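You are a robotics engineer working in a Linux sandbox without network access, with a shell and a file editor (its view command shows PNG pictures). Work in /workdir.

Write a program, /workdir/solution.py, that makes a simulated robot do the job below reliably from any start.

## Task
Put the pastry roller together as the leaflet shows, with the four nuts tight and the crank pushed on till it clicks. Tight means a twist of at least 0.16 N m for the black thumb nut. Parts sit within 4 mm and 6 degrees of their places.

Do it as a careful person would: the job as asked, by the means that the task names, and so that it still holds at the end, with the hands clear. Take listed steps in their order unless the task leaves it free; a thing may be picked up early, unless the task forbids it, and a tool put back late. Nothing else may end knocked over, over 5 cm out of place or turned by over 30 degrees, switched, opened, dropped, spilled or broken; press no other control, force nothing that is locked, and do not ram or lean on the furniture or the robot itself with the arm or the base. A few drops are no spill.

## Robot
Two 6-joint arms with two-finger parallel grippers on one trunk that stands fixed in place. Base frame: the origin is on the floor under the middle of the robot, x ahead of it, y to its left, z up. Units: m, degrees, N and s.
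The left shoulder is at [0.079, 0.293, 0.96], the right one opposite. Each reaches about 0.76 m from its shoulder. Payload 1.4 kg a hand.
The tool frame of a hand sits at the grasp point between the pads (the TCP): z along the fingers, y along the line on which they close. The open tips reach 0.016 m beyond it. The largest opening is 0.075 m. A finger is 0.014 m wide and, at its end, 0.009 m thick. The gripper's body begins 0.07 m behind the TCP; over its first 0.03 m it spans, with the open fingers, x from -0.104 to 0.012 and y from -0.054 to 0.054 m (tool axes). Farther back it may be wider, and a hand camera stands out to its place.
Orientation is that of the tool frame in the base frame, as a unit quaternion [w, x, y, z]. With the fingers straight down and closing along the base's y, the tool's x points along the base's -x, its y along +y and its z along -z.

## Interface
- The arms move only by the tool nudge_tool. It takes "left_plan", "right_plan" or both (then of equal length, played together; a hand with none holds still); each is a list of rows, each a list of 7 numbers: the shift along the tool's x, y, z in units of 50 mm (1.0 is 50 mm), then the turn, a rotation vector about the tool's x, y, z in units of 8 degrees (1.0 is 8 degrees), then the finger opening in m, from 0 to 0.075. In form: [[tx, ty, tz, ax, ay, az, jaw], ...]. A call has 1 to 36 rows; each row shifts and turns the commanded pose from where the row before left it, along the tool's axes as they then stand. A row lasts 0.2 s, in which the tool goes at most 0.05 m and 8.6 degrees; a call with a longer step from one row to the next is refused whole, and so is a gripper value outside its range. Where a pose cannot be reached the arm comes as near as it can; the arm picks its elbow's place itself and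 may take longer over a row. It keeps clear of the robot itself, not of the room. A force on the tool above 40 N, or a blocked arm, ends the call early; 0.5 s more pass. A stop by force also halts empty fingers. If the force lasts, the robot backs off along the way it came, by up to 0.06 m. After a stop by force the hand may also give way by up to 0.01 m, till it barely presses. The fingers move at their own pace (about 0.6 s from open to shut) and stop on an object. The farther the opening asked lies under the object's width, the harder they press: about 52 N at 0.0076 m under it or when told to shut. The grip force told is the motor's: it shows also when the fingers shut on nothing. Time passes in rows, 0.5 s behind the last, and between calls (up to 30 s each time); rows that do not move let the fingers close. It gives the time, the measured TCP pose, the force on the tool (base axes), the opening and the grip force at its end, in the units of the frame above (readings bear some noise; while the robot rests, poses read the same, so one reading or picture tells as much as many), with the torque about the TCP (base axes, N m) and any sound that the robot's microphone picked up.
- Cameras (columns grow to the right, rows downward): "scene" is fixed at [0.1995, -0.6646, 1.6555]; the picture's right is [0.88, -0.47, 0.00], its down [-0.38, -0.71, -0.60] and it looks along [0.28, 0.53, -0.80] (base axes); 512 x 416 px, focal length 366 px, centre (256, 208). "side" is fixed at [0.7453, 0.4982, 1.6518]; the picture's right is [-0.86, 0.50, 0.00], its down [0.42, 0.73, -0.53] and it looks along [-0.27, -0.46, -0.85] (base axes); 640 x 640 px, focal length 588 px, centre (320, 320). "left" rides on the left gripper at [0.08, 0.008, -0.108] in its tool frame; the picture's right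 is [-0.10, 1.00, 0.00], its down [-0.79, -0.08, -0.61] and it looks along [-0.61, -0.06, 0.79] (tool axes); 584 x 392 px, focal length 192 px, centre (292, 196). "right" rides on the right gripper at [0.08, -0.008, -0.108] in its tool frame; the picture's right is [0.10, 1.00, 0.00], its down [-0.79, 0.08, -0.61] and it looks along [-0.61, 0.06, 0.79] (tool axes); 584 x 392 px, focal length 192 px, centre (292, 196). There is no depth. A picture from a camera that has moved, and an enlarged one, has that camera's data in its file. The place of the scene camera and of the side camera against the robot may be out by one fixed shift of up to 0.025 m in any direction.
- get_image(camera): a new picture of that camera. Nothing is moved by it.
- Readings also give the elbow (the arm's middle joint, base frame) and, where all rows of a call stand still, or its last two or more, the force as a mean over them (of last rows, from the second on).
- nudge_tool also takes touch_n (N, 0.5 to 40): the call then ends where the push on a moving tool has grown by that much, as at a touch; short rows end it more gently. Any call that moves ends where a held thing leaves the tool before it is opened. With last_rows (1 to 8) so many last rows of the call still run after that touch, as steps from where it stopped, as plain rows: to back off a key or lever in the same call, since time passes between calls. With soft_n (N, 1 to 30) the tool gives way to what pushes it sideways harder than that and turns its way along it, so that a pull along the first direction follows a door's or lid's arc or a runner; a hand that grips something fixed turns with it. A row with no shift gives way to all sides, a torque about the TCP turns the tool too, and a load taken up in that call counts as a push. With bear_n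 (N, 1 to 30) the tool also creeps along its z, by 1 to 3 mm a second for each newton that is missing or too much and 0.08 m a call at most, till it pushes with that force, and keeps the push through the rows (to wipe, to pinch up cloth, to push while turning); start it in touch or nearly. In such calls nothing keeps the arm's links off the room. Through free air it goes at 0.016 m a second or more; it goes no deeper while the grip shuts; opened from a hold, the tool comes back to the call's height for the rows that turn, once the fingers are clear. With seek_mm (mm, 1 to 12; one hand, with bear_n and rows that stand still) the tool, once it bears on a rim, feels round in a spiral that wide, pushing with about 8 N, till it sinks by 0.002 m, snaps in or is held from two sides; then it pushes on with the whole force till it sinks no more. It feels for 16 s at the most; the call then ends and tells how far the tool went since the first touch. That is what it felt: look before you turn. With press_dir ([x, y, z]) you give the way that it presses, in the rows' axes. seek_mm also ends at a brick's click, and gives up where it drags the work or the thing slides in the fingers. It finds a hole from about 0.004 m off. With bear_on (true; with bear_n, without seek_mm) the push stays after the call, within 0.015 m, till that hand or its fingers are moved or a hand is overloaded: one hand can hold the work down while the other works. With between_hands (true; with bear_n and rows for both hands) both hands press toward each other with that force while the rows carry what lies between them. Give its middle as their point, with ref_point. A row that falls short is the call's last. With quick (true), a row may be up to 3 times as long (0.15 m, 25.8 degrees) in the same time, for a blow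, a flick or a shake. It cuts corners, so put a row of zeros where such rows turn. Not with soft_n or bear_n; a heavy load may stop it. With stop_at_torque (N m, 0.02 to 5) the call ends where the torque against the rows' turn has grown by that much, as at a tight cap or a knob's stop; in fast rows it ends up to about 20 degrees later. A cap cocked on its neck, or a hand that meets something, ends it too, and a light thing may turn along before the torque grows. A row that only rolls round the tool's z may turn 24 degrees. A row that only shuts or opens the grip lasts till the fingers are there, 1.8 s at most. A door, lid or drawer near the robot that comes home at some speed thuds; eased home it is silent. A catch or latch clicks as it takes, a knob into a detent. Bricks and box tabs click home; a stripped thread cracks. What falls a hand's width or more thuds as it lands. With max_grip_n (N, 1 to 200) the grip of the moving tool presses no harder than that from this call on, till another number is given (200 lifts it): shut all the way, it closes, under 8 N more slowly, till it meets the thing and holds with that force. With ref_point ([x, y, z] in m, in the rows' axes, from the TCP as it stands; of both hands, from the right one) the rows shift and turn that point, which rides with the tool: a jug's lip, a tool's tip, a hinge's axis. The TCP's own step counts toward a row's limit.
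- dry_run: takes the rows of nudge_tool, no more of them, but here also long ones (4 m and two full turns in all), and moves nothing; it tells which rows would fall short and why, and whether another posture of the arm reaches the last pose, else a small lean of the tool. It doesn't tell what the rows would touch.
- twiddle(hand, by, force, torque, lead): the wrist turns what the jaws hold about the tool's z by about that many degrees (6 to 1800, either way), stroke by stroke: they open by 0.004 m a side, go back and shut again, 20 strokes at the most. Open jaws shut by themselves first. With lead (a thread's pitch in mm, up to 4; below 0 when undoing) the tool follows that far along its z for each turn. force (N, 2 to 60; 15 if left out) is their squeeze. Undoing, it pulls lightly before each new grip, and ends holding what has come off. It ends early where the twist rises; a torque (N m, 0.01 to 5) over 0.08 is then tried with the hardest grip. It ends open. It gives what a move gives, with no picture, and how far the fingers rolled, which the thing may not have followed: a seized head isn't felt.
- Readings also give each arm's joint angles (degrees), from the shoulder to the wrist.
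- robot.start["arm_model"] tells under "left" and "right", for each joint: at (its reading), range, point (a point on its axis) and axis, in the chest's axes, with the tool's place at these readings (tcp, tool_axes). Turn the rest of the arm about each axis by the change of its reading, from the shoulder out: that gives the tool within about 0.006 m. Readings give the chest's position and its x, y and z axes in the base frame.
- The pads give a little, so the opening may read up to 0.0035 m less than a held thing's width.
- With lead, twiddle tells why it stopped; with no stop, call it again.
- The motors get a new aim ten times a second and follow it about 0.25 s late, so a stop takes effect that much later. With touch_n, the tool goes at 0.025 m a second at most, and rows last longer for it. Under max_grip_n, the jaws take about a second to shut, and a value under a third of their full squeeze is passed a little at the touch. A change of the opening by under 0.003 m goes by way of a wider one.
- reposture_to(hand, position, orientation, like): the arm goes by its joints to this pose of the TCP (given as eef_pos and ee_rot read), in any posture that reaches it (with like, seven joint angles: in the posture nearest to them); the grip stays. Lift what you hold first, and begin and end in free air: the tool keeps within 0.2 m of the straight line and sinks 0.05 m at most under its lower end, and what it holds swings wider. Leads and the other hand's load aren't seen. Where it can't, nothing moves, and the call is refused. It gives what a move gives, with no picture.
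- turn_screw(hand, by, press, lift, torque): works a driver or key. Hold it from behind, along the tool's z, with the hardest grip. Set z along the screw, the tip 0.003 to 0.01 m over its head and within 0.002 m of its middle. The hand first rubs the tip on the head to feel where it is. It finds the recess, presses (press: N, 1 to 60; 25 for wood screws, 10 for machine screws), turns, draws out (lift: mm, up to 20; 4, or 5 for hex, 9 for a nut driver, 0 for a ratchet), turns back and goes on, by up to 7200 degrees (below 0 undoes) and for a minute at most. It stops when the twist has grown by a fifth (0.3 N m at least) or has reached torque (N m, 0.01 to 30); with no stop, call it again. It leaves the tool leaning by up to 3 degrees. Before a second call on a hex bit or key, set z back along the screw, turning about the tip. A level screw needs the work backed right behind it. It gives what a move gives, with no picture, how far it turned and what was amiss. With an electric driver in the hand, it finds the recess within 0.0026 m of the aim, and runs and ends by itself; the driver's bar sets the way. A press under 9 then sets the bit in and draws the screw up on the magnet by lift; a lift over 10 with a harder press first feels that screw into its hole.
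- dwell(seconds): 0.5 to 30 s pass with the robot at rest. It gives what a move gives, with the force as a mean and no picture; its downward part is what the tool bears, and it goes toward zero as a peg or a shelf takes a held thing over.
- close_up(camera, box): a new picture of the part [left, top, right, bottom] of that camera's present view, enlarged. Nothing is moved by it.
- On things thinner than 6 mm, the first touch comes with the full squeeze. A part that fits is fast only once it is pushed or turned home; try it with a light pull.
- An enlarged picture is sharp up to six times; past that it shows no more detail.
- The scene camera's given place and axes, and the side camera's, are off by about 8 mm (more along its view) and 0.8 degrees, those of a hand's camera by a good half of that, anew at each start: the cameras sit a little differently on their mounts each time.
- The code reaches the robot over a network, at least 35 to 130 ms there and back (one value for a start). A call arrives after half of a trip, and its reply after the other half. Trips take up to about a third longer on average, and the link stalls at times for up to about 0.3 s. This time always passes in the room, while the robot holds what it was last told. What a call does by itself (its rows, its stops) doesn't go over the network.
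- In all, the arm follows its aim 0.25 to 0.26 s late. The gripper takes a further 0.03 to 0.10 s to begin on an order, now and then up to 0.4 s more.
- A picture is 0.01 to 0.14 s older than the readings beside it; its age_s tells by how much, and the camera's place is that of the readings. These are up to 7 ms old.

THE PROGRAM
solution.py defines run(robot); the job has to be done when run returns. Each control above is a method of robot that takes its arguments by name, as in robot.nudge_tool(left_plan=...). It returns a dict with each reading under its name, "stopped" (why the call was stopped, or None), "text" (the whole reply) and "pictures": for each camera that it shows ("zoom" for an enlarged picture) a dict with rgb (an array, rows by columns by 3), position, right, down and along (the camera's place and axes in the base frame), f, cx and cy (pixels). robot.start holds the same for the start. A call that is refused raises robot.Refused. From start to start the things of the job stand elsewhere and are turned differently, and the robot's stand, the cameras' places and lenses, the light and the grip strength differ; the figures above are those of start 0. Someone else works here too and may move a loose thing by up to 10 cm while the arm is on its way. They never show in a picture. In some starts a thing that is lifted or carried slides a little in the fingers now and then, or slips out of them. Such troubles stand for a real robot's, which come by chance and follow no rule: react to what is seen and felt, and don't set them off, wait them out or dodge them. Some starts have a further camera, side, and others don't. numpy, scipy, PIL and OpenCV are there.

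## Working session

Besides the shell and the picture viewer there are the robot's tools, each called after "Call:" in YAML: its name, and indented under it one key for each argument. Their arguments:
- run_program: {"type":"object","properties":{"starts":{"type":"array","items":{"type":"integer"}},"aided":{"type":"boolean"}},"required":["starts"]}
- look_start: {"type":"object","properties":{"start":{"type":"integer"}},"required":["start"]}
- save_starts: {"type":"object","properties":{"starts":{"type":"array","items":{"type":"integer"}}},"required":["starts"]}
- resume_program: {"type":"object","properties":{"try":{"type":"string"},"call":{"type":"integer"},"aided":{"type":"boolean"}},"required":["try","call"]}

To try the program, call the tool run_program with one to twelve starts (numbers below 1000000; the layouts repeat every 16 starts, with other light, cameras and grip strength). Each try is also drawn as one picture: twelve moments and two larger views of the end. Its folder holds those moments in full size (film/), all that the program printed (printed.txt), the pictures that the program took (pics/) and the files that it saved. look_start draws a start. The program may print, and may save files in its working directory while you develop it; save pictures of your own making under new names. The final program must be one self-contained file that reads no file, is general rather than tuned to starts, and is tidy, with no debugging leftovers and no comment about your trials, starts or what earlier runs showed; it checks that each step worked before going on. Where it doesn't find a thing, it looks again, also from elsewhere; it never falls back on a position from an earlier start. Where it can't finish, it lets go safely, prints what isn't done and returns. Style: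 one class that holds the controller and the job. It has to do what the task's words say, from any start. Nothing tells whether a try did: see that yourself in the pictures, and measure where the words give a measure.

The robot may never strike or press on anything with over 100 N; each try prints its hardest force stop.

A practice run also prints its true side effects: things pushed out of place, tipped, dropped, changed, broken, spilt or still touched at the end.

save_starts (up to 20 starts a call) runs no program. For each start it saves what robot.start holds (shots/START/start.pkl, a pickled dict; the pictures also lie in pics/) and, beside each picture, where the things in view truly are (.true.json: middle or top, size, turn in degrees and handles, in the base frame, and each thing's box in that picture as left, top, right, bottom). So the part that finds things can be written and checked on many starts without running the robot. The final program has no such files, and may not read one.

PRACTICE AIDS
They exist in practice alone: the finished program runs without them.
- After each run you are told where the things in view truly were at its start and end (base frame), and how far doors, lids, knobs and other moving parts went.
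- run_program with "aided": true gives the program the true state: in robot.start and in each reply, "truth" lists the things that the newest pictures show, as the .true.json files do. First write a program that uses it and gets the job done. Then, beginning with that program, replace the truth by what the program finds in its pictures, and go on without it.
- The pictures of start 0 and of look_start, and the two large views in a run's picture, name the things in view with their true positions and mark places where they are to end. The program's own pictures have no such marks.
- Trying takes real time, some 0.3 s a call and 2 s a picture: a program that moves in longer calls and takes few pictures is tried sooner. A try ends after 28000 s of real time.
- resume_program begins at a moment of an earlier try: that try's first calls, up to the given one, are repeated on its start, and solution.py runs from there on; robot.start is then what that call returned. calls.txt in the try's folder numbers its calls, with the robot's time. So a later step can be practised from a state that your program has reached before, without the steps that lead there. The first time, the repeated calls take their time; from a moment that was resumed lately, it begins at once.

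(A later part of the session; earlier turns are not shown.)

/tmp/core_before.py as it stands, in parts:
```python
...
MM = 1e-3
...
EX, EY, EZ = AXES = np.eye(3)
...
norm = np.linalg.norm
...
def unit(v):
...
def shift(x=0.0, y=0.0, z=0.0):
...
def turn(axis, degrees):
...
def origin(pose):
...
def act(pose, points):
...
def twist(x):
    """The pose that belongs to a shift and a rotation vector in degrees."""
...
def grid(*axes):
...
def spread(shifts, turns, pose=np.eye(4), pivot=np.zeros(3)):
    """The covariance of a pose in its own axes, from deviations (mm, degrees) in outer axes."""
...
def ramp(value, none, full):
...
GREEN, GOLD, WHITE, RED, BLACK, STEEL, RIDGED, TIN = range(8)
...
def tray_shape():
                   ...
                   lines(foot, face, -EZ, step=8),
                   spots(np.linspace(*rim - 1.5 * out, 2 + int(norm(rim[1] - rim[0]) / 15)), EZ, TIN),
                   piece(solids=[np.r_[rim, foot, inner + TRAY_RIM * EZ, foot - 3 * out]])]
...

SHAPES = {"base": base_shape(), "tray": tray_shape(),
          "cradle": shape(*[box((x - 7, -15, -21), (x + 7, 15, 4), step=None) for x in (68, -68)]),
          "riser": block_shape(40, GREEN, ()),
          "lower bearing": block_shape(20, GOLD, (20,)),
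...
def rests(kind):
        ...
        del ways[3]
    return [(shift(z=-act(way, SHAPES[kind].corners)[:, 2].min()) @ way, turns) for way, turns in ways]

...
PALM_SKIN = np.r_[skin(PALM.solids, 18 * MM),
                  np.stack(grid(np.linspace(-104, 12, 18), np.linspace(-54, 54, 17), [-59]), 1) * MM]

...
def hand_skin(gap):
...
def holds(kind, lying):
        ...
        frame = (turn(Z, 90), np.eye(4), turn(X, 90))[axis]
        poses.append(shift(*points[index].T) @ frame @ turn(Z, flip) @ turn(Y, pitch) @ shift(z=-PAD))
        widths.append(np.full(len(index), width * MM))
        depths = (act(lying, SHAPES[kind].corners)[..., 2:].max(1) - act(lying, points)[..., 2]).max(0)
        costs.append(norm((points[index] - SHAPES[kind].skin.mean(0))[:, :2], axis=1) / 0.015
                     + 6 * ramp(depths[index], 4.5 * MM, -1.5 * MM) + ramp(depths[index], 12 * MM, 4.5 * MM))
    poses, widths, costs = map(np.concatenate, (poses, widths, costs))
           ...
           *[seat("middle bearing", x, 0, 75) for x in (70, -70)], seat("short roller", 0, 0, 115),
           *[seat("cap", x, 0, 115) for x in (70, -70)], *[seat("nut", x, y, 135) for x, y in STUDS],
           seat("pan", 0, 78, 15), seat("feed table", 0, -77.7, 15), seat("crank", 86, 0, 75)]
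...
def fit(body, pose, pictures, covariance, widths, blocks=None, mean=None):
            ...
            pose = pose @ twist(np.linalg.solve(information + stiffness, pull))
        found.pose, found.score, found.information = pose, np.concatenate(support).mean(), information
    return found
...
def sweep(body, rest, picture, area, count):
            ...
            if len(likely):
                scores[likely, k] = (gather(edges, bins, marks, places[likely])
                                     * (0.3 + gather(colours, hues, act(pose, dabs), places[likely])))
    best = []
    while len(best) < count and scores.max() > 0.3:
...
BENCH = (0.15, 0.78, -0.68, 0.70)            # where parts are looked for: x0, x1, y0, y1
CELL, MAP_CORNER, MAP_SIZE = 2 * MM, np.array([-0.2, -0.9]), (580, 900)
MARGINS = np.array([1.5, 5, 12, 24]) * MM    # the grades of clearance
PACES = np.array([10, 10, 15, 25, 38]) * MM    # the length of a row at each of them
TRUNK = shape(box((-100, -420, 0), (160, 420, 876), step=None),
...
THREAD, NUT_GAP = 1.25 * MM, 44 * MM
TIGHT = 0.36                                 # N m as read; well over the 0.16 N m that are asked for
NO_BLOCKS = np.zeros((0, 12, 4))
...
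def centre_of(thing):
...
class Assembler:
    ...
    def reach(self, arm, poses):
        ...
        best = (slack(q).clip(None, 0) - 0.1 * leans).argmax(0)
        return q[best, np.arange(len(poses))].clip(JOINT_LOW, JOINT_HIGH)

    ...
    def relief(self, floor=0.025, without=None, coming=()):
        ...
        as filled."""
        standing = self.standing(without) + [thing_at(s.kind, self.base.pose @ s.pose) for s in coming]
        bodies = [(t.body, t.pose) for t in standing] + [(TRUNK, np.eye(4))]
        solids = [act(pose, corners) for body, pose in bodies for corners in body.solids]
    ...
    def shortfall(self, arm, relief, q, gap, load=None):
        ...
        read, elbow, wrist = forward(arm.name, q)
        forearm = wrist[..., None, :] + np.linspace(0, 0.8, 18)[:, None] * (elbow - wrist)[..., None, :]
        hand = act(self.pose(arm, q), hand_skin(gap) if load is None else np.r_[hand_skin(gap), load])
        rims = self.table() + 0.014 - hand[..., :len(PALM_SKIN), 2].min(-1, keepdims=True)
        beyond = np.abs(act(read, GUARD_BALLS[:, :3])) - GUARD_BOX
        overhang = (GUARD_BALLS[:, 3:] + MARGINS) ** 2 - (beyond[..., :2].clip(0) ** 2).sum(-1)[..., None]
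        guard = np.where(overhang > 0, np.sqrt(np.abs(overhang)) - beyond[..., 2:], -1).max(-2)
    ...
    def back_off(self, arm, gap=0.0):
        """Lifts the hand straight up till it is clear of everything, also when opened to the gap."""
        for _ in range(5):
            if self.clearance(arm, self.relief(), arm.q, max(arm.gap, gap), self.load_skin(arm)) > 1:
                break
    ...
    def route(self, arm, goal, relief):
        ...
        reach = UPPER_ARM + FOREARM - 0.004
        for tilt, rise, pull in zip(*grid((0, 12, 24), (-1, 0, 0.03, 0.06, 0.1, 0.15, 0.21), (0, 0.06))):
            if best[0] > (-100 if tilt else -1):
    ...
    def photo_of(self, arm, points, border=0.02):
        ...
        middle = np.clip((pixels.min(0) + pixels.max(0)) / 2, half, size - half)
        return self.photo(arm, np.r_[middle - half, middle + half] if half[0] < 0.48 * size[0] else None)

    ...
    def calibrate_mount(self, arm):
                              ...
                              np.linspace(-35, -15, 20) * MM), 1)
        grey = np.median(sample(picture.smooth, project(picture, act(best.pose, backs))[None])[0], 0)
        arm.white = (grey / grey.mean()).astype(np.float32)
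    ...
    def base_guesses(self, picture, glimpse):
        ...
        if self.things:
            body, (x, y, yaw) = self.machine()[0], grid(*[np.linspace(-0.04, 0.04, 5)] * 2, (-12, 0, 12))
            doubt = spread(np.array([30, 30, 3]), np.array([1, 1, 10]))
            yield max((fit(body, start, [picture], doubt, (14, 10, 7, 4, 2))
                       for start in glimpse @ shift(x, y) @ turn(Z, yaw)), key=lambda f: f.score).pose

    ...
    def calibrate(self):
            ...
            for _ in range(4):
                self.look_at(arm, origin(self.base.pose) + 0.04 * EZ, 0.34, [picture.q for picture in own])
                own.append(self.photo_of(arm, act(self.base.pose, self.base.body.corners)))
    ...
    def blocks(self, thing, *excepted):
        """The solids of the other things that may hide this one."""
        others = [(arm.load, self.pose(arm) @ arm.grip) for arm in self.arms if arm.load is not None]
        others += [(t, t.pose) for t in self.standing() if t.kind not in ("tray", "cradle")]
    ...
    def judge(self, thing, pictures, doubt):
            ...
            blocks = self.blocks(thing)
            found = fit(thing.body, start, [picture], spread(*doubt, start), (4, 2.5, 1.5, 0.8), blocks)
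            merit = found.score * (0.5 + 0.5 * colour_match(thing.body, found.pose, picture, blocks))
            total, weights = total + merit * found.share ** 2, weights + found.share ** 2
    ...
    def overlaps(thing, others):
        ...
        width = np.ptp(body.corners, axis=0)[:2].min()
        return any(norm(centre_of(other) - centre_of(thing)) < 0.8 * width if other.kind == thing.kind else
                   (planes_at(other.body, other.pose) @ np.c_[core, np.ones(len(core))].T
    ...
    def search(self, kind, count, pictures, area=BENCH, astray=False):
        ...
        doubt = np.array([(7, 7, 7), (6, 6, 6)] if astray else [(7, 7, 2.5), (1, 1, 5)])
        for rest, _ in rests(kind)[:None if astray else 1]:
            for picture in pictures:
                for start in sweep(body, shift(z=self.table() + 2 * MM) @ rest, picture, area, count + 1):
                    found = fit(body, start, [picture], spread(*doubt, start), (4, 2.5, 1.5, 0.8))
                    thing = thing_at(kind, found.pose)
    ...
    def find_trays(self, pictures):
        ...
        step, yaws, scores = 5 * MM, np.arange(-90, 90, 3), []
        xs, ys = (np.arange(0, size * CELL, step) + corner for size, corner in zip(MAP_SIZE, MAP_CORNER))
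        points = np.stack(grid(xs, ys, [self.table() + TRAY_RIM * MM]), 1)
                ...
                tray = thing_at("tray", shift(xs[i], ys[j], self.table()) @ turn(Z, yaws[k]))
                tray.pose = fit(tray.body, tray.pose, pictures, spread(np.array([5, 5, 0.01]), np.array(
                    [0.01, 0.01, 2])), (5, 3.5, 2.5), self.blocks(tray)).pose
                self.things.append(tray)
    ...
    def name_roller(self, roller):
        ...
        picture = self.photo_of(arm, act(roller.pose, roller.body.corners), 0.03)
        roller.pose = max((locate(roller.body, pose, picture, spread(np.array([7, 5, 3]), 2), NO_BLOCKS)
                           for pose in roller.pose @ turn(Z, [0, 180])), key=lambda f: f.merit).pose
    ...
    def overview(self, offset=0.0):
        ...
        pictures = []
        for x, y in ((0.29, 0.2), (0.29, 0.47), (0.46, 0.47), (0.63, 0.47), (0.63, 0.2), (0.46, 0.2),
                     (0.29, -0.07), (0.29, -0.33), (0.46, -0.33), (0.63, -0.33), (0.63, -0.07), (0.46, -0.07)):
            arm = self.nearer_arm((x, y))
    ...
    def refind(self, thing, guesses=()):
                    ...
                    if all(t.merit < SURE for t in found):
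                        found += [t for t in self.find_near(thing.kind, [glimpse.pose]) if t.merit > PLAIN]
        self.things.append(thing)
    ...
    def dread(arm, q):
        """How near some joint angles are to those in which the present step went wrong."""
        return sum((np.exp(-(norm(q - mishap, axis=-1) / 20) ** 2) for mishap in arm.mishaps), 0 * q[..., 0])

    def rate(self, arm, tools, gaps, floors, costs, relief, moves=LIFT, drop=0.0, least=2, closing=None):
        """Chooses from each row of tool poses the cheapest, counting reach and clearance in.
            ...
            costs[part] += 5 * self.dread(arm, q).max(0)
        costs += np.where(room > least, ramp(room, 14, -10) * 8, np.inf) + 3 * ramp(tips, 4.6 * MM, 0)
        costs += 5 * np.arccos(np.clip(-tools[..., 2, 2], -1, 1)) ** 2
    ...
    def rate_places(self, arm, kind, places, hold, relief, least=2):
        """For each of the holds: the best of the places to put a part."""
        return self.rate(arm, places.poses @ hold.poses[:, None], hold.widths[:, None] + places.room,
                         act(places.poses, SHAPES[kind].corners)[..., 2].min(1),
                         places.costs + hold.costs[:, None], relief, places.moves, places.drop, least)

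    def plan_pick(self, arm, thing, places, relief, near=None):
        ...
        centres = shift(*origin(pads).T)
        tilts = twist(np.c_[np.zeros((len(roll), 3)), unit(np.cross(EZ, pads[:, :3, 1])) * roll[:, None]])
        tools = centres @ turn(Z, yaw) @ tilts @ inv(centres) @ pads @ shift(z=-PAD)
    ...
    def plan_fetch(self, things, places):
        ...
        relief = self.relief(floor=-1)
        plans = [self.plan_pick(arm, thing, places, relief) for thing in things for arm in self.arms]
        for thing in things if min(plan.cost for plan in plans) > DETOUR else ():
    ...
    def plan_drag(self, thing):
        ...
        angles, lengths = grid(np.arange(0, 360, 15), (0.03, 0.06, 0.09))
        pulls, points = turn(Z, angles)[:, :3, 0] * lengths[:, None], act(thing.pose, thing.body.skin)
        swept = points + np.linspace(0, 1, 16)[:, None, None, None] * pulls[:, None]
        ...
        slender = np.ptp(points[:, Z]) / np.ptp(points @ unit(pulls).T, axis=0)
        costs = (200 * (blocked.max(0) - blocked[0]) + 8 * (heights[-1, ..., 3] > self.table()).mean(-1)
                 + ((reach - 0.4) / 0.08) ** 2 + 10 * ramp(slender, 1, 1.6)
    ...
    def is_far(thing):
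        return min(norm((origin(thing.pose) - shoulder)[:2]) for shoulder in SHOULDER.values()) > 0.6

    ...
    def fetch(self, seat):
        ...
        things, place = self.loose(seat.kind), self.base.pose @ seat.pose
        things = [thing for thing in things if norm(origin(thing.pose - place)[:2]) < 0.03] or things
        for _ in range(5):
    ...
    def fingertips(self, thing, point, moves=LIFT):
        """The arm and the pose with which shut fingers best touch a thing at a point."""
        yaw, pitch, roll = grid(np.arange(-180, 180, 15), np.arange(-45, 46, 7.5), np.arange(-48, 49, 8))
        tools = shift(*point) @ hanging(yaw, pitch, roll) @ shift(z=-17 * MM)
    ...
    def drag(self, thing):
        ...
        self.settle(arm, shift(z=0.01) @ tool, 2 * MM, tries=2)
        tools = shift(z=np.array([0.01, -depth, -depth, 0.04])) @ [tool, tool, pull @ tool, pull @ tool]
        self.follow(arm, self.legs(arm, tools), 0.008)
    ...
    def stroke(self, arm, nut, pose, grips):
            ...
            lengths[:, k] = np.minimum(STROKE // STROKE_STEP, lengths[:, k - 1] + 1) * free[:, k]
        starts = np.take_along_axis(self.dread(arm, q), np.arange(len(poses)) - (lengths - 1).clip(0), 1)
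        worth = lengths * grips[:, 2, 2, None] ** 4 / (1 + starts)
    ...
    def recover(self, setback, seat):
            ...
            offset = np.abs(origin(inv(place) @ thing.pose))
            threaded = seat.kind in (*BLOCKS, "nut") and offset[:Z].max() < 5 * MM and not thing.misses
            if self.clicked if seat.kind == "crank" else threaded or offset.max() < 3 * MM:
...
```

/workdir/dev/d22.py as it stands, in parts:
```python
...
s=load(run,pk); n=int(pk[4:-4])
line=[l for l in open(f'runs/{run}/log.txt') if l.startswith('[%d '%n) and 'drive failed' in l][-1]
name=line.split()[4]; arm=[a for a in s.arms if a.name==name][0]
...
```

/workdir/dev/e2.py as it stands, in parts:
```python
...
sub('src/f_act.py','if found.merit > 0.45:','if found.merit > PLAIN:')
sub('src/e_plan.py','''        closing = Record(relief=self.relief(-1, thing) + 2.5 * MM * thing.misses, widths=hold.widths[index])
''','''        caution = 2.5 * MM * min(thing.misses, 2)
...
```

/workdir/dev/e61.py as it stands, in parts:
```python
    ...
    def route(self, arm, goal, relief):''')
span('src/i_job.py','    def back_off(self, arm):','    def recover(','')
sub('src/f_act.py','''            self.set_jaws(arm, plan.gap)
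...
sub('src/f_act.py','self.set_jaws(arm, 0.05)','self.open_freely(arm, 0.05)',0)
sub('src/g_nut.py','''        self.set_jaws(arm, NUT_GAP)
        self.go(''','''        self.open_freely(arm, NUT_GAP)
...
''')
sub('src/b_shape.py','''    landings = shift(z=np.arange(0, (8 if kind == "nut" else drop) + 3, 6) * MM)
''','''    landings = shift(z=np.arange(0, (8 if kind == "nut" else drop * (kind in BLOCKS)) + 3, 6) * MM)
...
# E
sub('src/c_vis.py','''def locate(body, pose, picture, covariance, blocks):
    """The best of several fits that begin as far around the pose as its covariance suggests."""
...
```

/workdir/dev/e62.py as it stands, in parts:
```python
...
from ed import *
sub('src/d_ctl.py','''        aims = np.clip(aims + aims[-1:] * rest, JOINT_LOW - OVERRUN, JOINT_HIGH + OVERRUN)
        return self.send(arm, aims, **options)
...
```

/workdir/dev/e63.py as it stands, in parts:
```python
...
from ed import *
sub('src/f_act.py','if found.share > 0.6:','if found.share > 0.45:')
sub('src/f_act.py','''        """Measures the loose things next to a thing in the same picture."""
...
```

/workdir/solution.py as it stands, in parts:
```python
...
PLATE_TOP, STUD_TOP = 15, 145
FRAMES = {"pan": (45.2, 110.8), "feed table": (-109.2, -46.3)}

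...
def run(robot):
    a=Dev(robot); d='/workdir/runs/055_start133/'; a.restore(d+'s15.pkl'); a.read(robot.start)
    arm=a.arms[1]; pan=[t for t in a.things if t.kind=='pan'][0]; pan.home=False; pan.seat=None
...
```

```bash
cd /workdir; export OMP_NUM_THREADS=1; cat > /tmp/w.py <<'EOF'
import sys; sys.path.insert(0,'/workdir/dev')
from ed import *
def W(f,a,b,ind):
    """break the line between a and b"""
    sub('src/'+f,a+' '+b,a+'\n'+' '*ind+b)
def O(f,a,b,ind):
    sub('src/'+f,a+b,a+'\n'+' '*ind+b)
f='b_shape.py'
W(f,'2 + int(norm(rim[1] - rim[0]) / 15)),','EZ, TIN)',25)
W(f,'[:, 2].min()) @ way, turns)','for way, turns in ways]',12)
W(f,'np.linspace(-54, 54, 17),','[-59]), 1)',32)
W(f,'@ frame @ turn(Z, flip) @ turn(Y, pitch)','@ shift(z=-PAD))',21)
W(f,'depths = (act(lying, SHAPES[kind].corners)[..., 2:].max(1)','- act(lying, points)',18)
W(f,'4.5 * MM, -1.5 * MM)','+ ramp(depths[index], 12',21)
W(f,'*[seat("cap", x, 0, 115) for x in (70, -70)],','*[seat("nut"',11)
f='c_vis.py'
sub('src/'+f,'found.pose, found.score, found.information = pose, np.concatenate(support).mean(), information','found.pose, found.information = pose, information\n        found.score = np.concatenate(support).mean()')
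sub('src/'+f,'''                scores[likely, k] = (gather(edges, bins, marks, places[likely])
                                     * (0.3 + gather(colours, hues, act(pose, dabs), places[likely])))
''','''                tint = gather(colours, hues, act(pose, dabs), places[likely])
                scores[likely, k] = gather(edges, bins, marks, places[likely]) * (0.3 + tint)
''')
f='d_ctl.py'
sub('src/'+f,'# N m as read; well over the 0.16 N m that are asked for','# N m as read; well over the 0.16 N m asked for')
sub('src/'+f,'PACES = np.array([10, 10, 15, 25, 38]) * MM    #','PACES = np.array([10, 10, 15, 25, 38]) * MM  #')
sub('src/'+f,'standing = self.standing(without) + [thing_at(s.kind, self.base.pose @ s.pose) for s in coming]','standing = self.standing(without)\n        standing += [thing_at(s.kind, self.base.pose @ s.pose) for s in coming]')
sub('src/'+f,'forearm = wrist[..., None, :] + np.linspace(0, 0.8, 18)[:, None] * (elbow - wrist)[..., None, :]','forearm = (wrist[..., None, :]\n                   + np.linspace(0, 0.8, 18)[:, None] * (elbow - wrist)[..., None, :])')
W(f,'hand = act(self.pose(arm, q),','hand_skin(gap) if',19)
sub('src/'+f,'overhang = (GUARD_BALLS[:, 3:] + MARGINS) ** 2 - (beyond[..., :2].clip(0) ** 2).sum(-1)[..., None]','overhang = ((GUARD_BALLS[:, 3:] + MARGINS) ** 2\n                    - (beyond[..., :2].clip(0) ** 2).sum(-1)[..., None])')
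sub('src/'+f,'"""Lifts the hand straight up till it is clear of everything, also when opened to the gap."""','"""Lifts the hand straight up till it is clear, also when it is opened to the gap."""')
W(f,'arm.q, max(arm.gap, gap),','self.load_skin(arm)) > 1:',30)
sub('src/'+f,'        for tilt, rise, pull in zip(*grid((0, 12, 24), (-1, 0, 0.03, 0.06, 0.1, 0.15, 0.21), (0, 0.06))):','        rises = -1, 0, 0.03, 0.06, 0.1, 0.15, 0.21\n        for tilt, rise, pull in zip(*grid((0, 12, 24), rises, (0, 0.06))):')
sub('src/'+f,'        return self.photo(arm, np.r_[middle - half, middle + half] if half[0] < 0.48 * size[0] else None)','        enlarged = half[0] < 0.48 * size[0]\n        return self.photo(arm, np.r_[middle - half, middle + half] if enlarged else None)')
sub('src/'+f,'        grey = np.median(sample(picture.smooth, project(picture, act(best.pose, backs))[None])[0], 0)','        pixels = project(picture, act(best.pose, backs))\n        grey = np.median(sample(picture.smooth, pixels[None])[0], 0)')
sub('src/'+f,'body, (x, y, yaw) = self.machine()[0], grid(*[np.linspace(-0.04, 0.04, 5)] * 2, (-12, 0, 12))','body = self.machine()[0]\n            x, y, yaw = grid(*[np.linspace(-0.04, 0.04, 5)] * 2, (-12, 0, 12))')
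W(f,'for start in glimpse @ shift(x, y) @ turn(Z, yaw)),','key=lambda f: f.score).pose',22)
W(f,'0.04 * EZ, 0.34,','[picture.q for picture in own])',29)
W(f,'others = [(arm.load, self.pose(arm) @ arm.grip)','for arm in self.arms if',18)
W(f,'found = fit(thing.body, start, [picture], spread(*doubt, start),','(4, 2.5, 1.5, 0.8), blocks)',24)
sub('src/'+f,'merit = found.score * (0.5 + 0.5 * colour_match(thing.body, found.pose, picture, blocks))','tint = colour_match(thing.body, found.pose, picture, blocks)\n            merit = found.score * (0.5 + 0.5 * tint)')
W(f,'centre_of(thing)) < 0.8 * width','if other.kind == thing.kind else',19)
sub('src/'+f,'''        for rest, _ in rests(kind)[:None if astray else 1]:
            for picture in pictures:
                for start in sweep(body, shift(z=self.table() + 2 * MM) @ rest, picture, area, count + 1):''','''        for rest, _ in rests(kind)[:None if astray else 1]:
            lying = shift(z=self.table() + 2 * MM) @ rest
            for picture in pictures:
                for start in sweep(body, lying, picture, area, count + 1):''')
W(f,'xs, ys = (np.arange(0, size * CELL, step) + corner','for size, corner',18)
sub('src/'+f,'''                tray.pose = fit(tray.body, tray.pose, pictures, spread(np.array([5, 5, 0.01]), np.array(
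                    [0.01, 0.01, 2])), (5, 3.5, 2.5), self.blocks(tray)).pose''','''                doubt = spread(np.array([5, 5, 0.01]), np.array([0.01, 0.01, 2]))
                tray.pose = fit(tray.body, tray.pose, pictures, doubt, (5, 3.5, 2.5),
                                self.blocks(tray)).pose''')
sub('src/'+f,'        roller.pose = max((locate(roller.body, pose, picture, spread(np.array([7, 5, 3]), 2), NO_BLOCKS)','        doubt = spread(np.array([7, 5, 3]), 2)\n        roller.pose = max((locate(roller.body, pose, picture, doubt, NO_BLOCKS)')
sub('src/'+f,'''        for x, y in ((0.29, 0.2), (0.29, 0.47), (0.46, 0.47), (0.63, 0.47), (0.63, 0.2), (0.46, 0.2),
                     (0.29, -0.07), (0.29, -0.33), (0.46, -0.33), (0.63, -0.33), (0.63, -0.07), (0.46, -0.07)):''','''        for x, y in OUTLOOKS:''')
sub('src/'+f,'CELL, MAP_CORNER, MAP_SIZE =','''# The spots from which the whole bench is seen; y counts from the machine's base.
OUTLOOKS = ((0.29, 0.2), (0.29, 0.47), (0.46, 0.47), (0.63, 0.47), (0.63, 0.2), (0.46, 0.2),
            (0.29, -0.07), (0.29, -0.33), (0.46, -0.33), (0.63, -0.33), (0.63, -0.07),
            (0.46, -0.07))
CELL, MAP_CORNER, MAP_SIZE =''')
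W(f,'self.find_near(thing.kind, [glimpse.pose])','if t.merit > PLAIN]',34)
f='e_plan.py'
W(f,'for mishap in arm.mishaps),','0 * q[..., 0])',19)
W(f,'moves=LIFT, drop=0.0, least=2,','closing=None):',13)
sub('src/'+f,'costs += np.where(room > least, ramp(room, 14, -10) * 8, np.inf) + 3 * ramp(tips, 4.6 * MM, 0)','costs += (np.where(room > least, ramp(room, 14, -10) * 8, np.inf)\n                  + 3 * ramp(tips, 4.6 * MM, 0))')
W(f,'places.poses @ hold.poses[:, None],','hold.widths[:, None] + places.room,',25)
W(f,'places.costs + hold.costs[:, None],','relief, places.moves',25)
W(f,'tilts = twist(np.c_[np.zeros((len(roll), 3)),','unit(np.cross(EZ',28)
W(f,'plans = [self.plan_pick(arm, thing, places, relief)','for thing in things for arm',17)
sub('src/'+f,'pulls, points = turn(Z, angles)[:, :3, 0] * lengths[:, None], act(thing.pose, thing.body.skin)','pulls = turn(Z, angles)[:, :3, 0] * lengths[:, None]\n        points = act(thing.pose, thing.body.skin)')
W(f,'costs = (200 * (blocked.max(0) - blocked[0])','+ 8 * (heights[-1',17)
f='f_act.py'
W(f,'return min(norm((origin(thing.pose) - shoulder)[:2])','for shoulder in',19)
sub('src/'+f,'things = [thing for thing in things if norm(origin(thing.pose - place)[:2]) < 0.03] or things','things = [t for t in things if norm(origin(t.pose - place)[:2]) < 0.03] or things')
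W(f,'np.arange(-45, 46, 7.5),','np.arange(-48, 49, 8))',32)
sub('src/'+f,'tools = shift(z=np.array([0.01, -depth, -depth, 0.04])) @ [tool, tool, pull @ tool, pull @ tool]','heights = np.array([0.01, -depth, -depth, 0.04])\n        tools = shift(z=heights) @ [tool, tool, pull @ tool, pull @ tool]')
W('g_nut.py','starts = np.take_along_axis(self.dread(arm, q),','np.arange(len(poses))',36)
sub('src/i_job.py','threaded = seat.kind in (*BLOCKS, "nut") and offset[:Z].max() < 5 * MM and not thing.misses','threaded = (seat.kind in (*BLOCKS, "nut") and offset[:Z].max() < 5 * MM\n                        and not thing.misses)')
EOF
python3 /tmp/w.py && cat src/*.py > dev/core.py && { cat dev/core.py; printf '\n\ndef run(robot):\n    Assembler(robot).work()\n'; } > solution.py && python3 -m py_compile solution.py; awk 'length>100{print FNR": "length": "$0}' solution.py
python3 - <<'EOF'
import ast,difflib
a=ast.unparse(ast.parse(open('/tmp/core_before.py').read())).split('\n'); b=ast.unparse(ast.parse(open('/workdir/solution.py').read())).split('\n')
for l in difflib.unified_diff(a,b,lineterm='',n=0):
    if not l.startswith('@@'): print(l[:200])
EOF
grep -n -B3 -A1 -E "^# ---" solution.py | grep -v '^--' | cut -c1-60 | head -60
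```

```text
--- 
+++ 
-        found.pose, found.score, found.information = (pose, np.concatenate(support).mean(), information)
+        found.pose, found.information = (pose, information)
+        found.score = np.concatenate(support).mean()
-                scores[likely, k] = gather(edges, bins, marks, places[likely]) * (0.3 + gather(colours, hues, act(pose, dabs), places[likely]))
+                tint = gather(colours, hues, act(pose, dabs), places[likely])
+                scores[likely, k] = gather(edges, bins, marks, places[likely]) * (0.3 + tint)
+OUTLOOKS = ((0.29, 0.2), (0.29, 0.47), (0.46, 0.47), (0.63, 0.47), (0.63, 0.2), (0.46, 0.2), (0.29, -0.07), (0.29, -0.33), (0.46, -0.33), (0.63, -0.33), (0.63, -0.07), (0.46, -0.07))
-        standing = self.standing(without) + [thing_at(s.kind, self.base.pose @ s.pose) for s in coming]
+        standing = self.standing(without)
+        standing += [thing_at(s.kind, self.base.pose @ s.pose) for s in coming]
-        """Lifts the hand straight up till it is clear of everything, also when opened to the gap."""
+        """Lifts the hand straight up till it is clear, also when it is opened to the gap."""
-        for tilt, rise, pull in zip(*grid((0, 12, 24), (-1, 0, 0.03, 0.06, 0.1, 0.15, 0.21), (0, 0.06))):
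+        rises = (-1, 0, 0.03, 0.06, 0.1, 0.15, 0.21)
+        for tilt, rise, pull in zip(*grid((0, 12, 24), rises, (0, 0.06))):
-        return self.photo(arm, np.r_[middle - half, middle + half] if half[0] < 0.48 * size[0] else None)
+        enlarged = half[0] < 0.48 * size[0]
+        return self.photo(arm, np.r_[middle - half, middle + half] if enlarged else None)
-        grey = np.median(sample(picture.smooth, project(picture, act(best.pose, backs))[None])[0], 0)
+        pixels = project(picture, act(best.pose, backs))
+        grey = np.median(sample(picture.smooth, pixels[None])[0], 0)
-            body, (x, y, yaw) = (self.machine()[0], grid(*[np.linspace(-0.04, 0.04, 5)] * 2, (-12, 0, 12)))
+            body = self.machine()[0]
+            x, y, yaw = grid(*[np.linspace(-0.04, 0.04, 5)] * 2, (-12, 0, 12))
-            merit = found.score * (0.5 + 0.5 * colour_match(thing.body, found.pose, picture, blocks))
+            tint = colour_match(thing.body, found.pose, picture, blocks)
+            merit = found.score * (0.5 + 0.5 * tint)
+            lying = shift(z=self.table() + 2 * MM) @ rest
-                for start in sweep(body, shift(z=self.table() + 2 * MM) @ rest, picture, area, count + 1):
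+                for start in sweep(body, lying, picture, area, count + 1):
-                tray.pose = fit(tray.body, tray.pose, pictures, spread(np.array([5, 5, 0.01]), np.array([0.01, 0.01, 2])), (5, 3.5, 2.5), self.blocks(tray)).pose
+                doubt = spread(np.array([5, 5, 0.01]), np.array([0.01, 0.01, 2]))
+                tray.pose = fit(tray.body, tray.pose, pictures, doubt, (5, 3.5, 2.5), self.blocks(tray)).pose
-        roller.pose = max((locate(roller.body, pose, picture, spread(np.array([7, 5, 3]), 2), NO_BLOCKS) for pose in roller.pose @ turn(Z, [0, 180])), key=lambda f: f.merit).pose
+        doubt = spread(np.array([7, 5, 3]), 2)
+        roller.pose = max((locate(roller.body, pose, picture, doubt, NO_BLOCKS) for pose in roller.pose @ turn(Z, [0, 180])), key=lambda f: f.merit).pose
-        for x, y in ((0.29, 0.2), (0.29, 0.47), (0.46, 0.47), (0.63, 0.47), (0.63, 0.2), (0.46, 0.2), (0.29, -0.07), (0.29, -0.33), (0.46, -0.33), (0.63, -0.33), (0.63, -0.07), (0.46, -0.07)):
+        for x, y in OUTLOOKS:
-        pulls, points = (turn(Z, angles)[:, :3, 0] * lengths[:, None], act(thing.pose, thing.body.skin))
+        pulls = turn(Z, angles)[:, :3, 0] * lengths[:, None]
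+        points = act(thing.pose, thing.body.skin)
-        things = [thing for thing in things if norm(origin(thing.pose - place)[:2]) < 0.03] or things
+        things = [t for t in things if norm(origin(t.pose - place)[:2]) < 0.03] or things
-        tools = shift(z=np.array([0.01, -depth, -depth, 0.04])) @ [tool, tool, pull @ tool, pull @ tool]
+        heights = np.array([0.01, -depth, -depth, 0.04])
+        tools = shift(z=heights) @ [tool, tool, pull @ tool, pull @ tool]
+
+def run(robot):
+    Assembler(robot).work()
21-norm = np.linalg.norm
22-
23-
24:# -------------------------------------------------------
25-
122-    return np.clip((value - none) / (full - none), 0, 1)
123-
124-
125:# ------------------------------------------------------
126-
224-    return q - joint_errors(q - errors[:6], errors)
225-
226-
227:# ------------------------------------------------------
228-# A shape has edges (point, tangent, the normals of two 
492-                         np.array([0.6, 0, -0.8]), step=
493-
494-
495:# ------------------------------------------------------
496-
588-FIRST_STEP = {step.kind: number for number, step in reve
589-
590-
591:# ------------------------------------------------------
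592-# A picture has rgb, f, centre, the camera's pose, and t
838-    return best
839-
840-
841:# ------------------------------------------------------
842-
```

```bash
cd /workdir; export OMP_NUM_THREADS=1; cat > dev/d40.py <<'EOF'
import sys; sys.path.insert(0,'dev')
from off import *
import ast,builtins,symtable,types
src=open('solution.py').read(); G={}; exec(compile(src,'s','exec'),G)
def walk(t):
    for s in t.get_symbols():
        if s.is_global() and s.is_referenced() and s.get_name() not in G and not hasattr(builtins,s.get_name()): print('UNDEFINED',t.get_name(),s.get_name())
    for c in t.get_children(): walk(c)
walk(symtable.symtable(src,'s','exec'))
import re
for n in G:
    if not n.startswith('__') and len(re.findall(r'\b%s\b'%re.escape(n),src))<2: print('unused',n)
for n in vars(G['Assembler']):
    if not n.startswith('__') and len(re.findall(r'\b%s\b'%n,src))<2: print('unused method',n)
for n in set(re.findall(r'self\.(\w+)\(',src)):
    if not hasattr(G['Assembler'],n): print('no method',n)
def fake(s,floor=None):
    def send(self,arm,aims,**k):
        aims=np.array(aims); assert np.isfinite(aims).all() and aims.shape[1]==6
        P=origin(forward(arm.name,aims)[0]); print('  send',len(aims),'rows, span mm',np.ptp(P,axis=0)*1e3,k)
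        arm.aim=aims[-1]; arm.q=aims[-1]-self.lag(arm,aims[-1]); 
        if floor is not None:
            T=self.pose(arm)
            if T[2,3]<floor: arm.q=self.joints(arm,shift(z=floor-T[2,3])@T)
        if arm.jaw>0: arm.gap=arm.jaw
        return True
    s.send=types.MethodType(send,s)
for run,pk,k,kind in (('055_start133','s15.pkl',14,'pan'),('055_start133','s16.pkl',15,'feed table'),('055_start133','s10.pkl',9,'cap')):
    s=load(run,pk); seat=LEAFLET[k]; L=open(f'runs/{run}/log.txt').read(); L=L[:L.index('DUMP %d\n'%(k+1))]
    arm=[a for a in s.arms if a.name==re.findall(r'PICK %s (\w+)'%kind,L)[-1]][0]
    t=[t for t in s.things if t.seat is seat.pose][0]; t.home=False; t.seat=None; arm.load=t; arm.jaw=0; arm.gap=arm.width
    place=s.plan_place(arm,s.places_of(seat)); seated=place@inv(arm.grip); entered=shift(z=.02)@seated
    print(kind,'lift',origin(place-s.base.pose@seat.pose)*1e3)
    arm.q=arm.aim=s.joints(arm,entered); arm.way=np.zeros(6); s.enter=lambda a,b:(entered,seated)
    fake(s,seated[2,3]+.015 if kind=='cap' else None); s.insert(arm,seat); print('  end',origin(s.pose(arm)-seated)*1e3)
    arm.load=t; arm.jaw=0; arm.gap=arm.width; fake(s)
    if kind=='pan':
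        s.sight=lambda *a:True; s.photo_of=lambda *a:None; s.retire(); print('retired',arm.load,P6(t.pose))
EOF
timeout 200 python3 dev/d40.py; grep -n -i -E "trial|start [0-9]|debug|TODO|open\(|print\(" solution.py; wc solution.py
```

```text
UNDEFINED top hand
UNDEFINED top side
UNDEFINED top x
UNDEFINED top y
UNDEFINED top k
UNDEFINED top z
UNDEFINED top back
UNDEFINED top thick
UNDEFINED top number
UNDEFINED top step
UNDEFINED top radius
pan lift [0. 0. 0.]
  send 2 rows, span mm [ 0.2   0.06 10.  ] {}
  send 24 rows, span mm [ 6.8  11.1  16.02] {}
  send 2 rows, span mm [0. 0. 0.] {}
  send 2 rows, span mm [ 0.32  0.1  14.99] {}
  end [-0.07  0.08 28.03]
  send 35 rows, span mm [267.98 284.78   8.61] {}
  send 5 rows, span mm [ 1.03  0.13 33.74] {}
  send 2 rows, span mm [0. 0. 0.] {}
  send 3 rows, span mm [ 2.82  2.58 29.96] {}
  send 2 rows, span mm [0. 0. 0.] {}
  send 29 rows, span mm [222.64 562.88 123.61] {}
retired None [355.  135.  746.8  75.    0. ]
feed table lift [ 0.    0.   18.15]
  send 2 rows, span mm [0.19 0.07 9.99] {}
  send 2 rows, span mm [0. 0. 0.] {}
  send 3 rows, span mm [ 0.22  0.08 20.03] {}
  end [-0.07  0.08 30.02]
cap lift [ 0.   0.  15.9]
  send 2 rows, span mm [ 0.53  0.69 16.83] {}
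  send 15 rows, span mm [ 3.87 19.81 43.42] {}
  send 15 rows, span mm [ 5.1  18.82 44.67] {}
  send 18 rows, span mm [ 5.32 30.29 46.31] {}
  send 18 rows, span mm [ 7.28 29.13 48.88] {}
  send 2 rows, span mm [0. 0. 0.] {}
  send 2 rows, span mm [ 0.64  0.58 15.04] {}
  end [ 1.29 -1.31 30.11]
2320:            print(f"Stopped because {error}. Not done:",
  2326  14200 118610 solution.py
```

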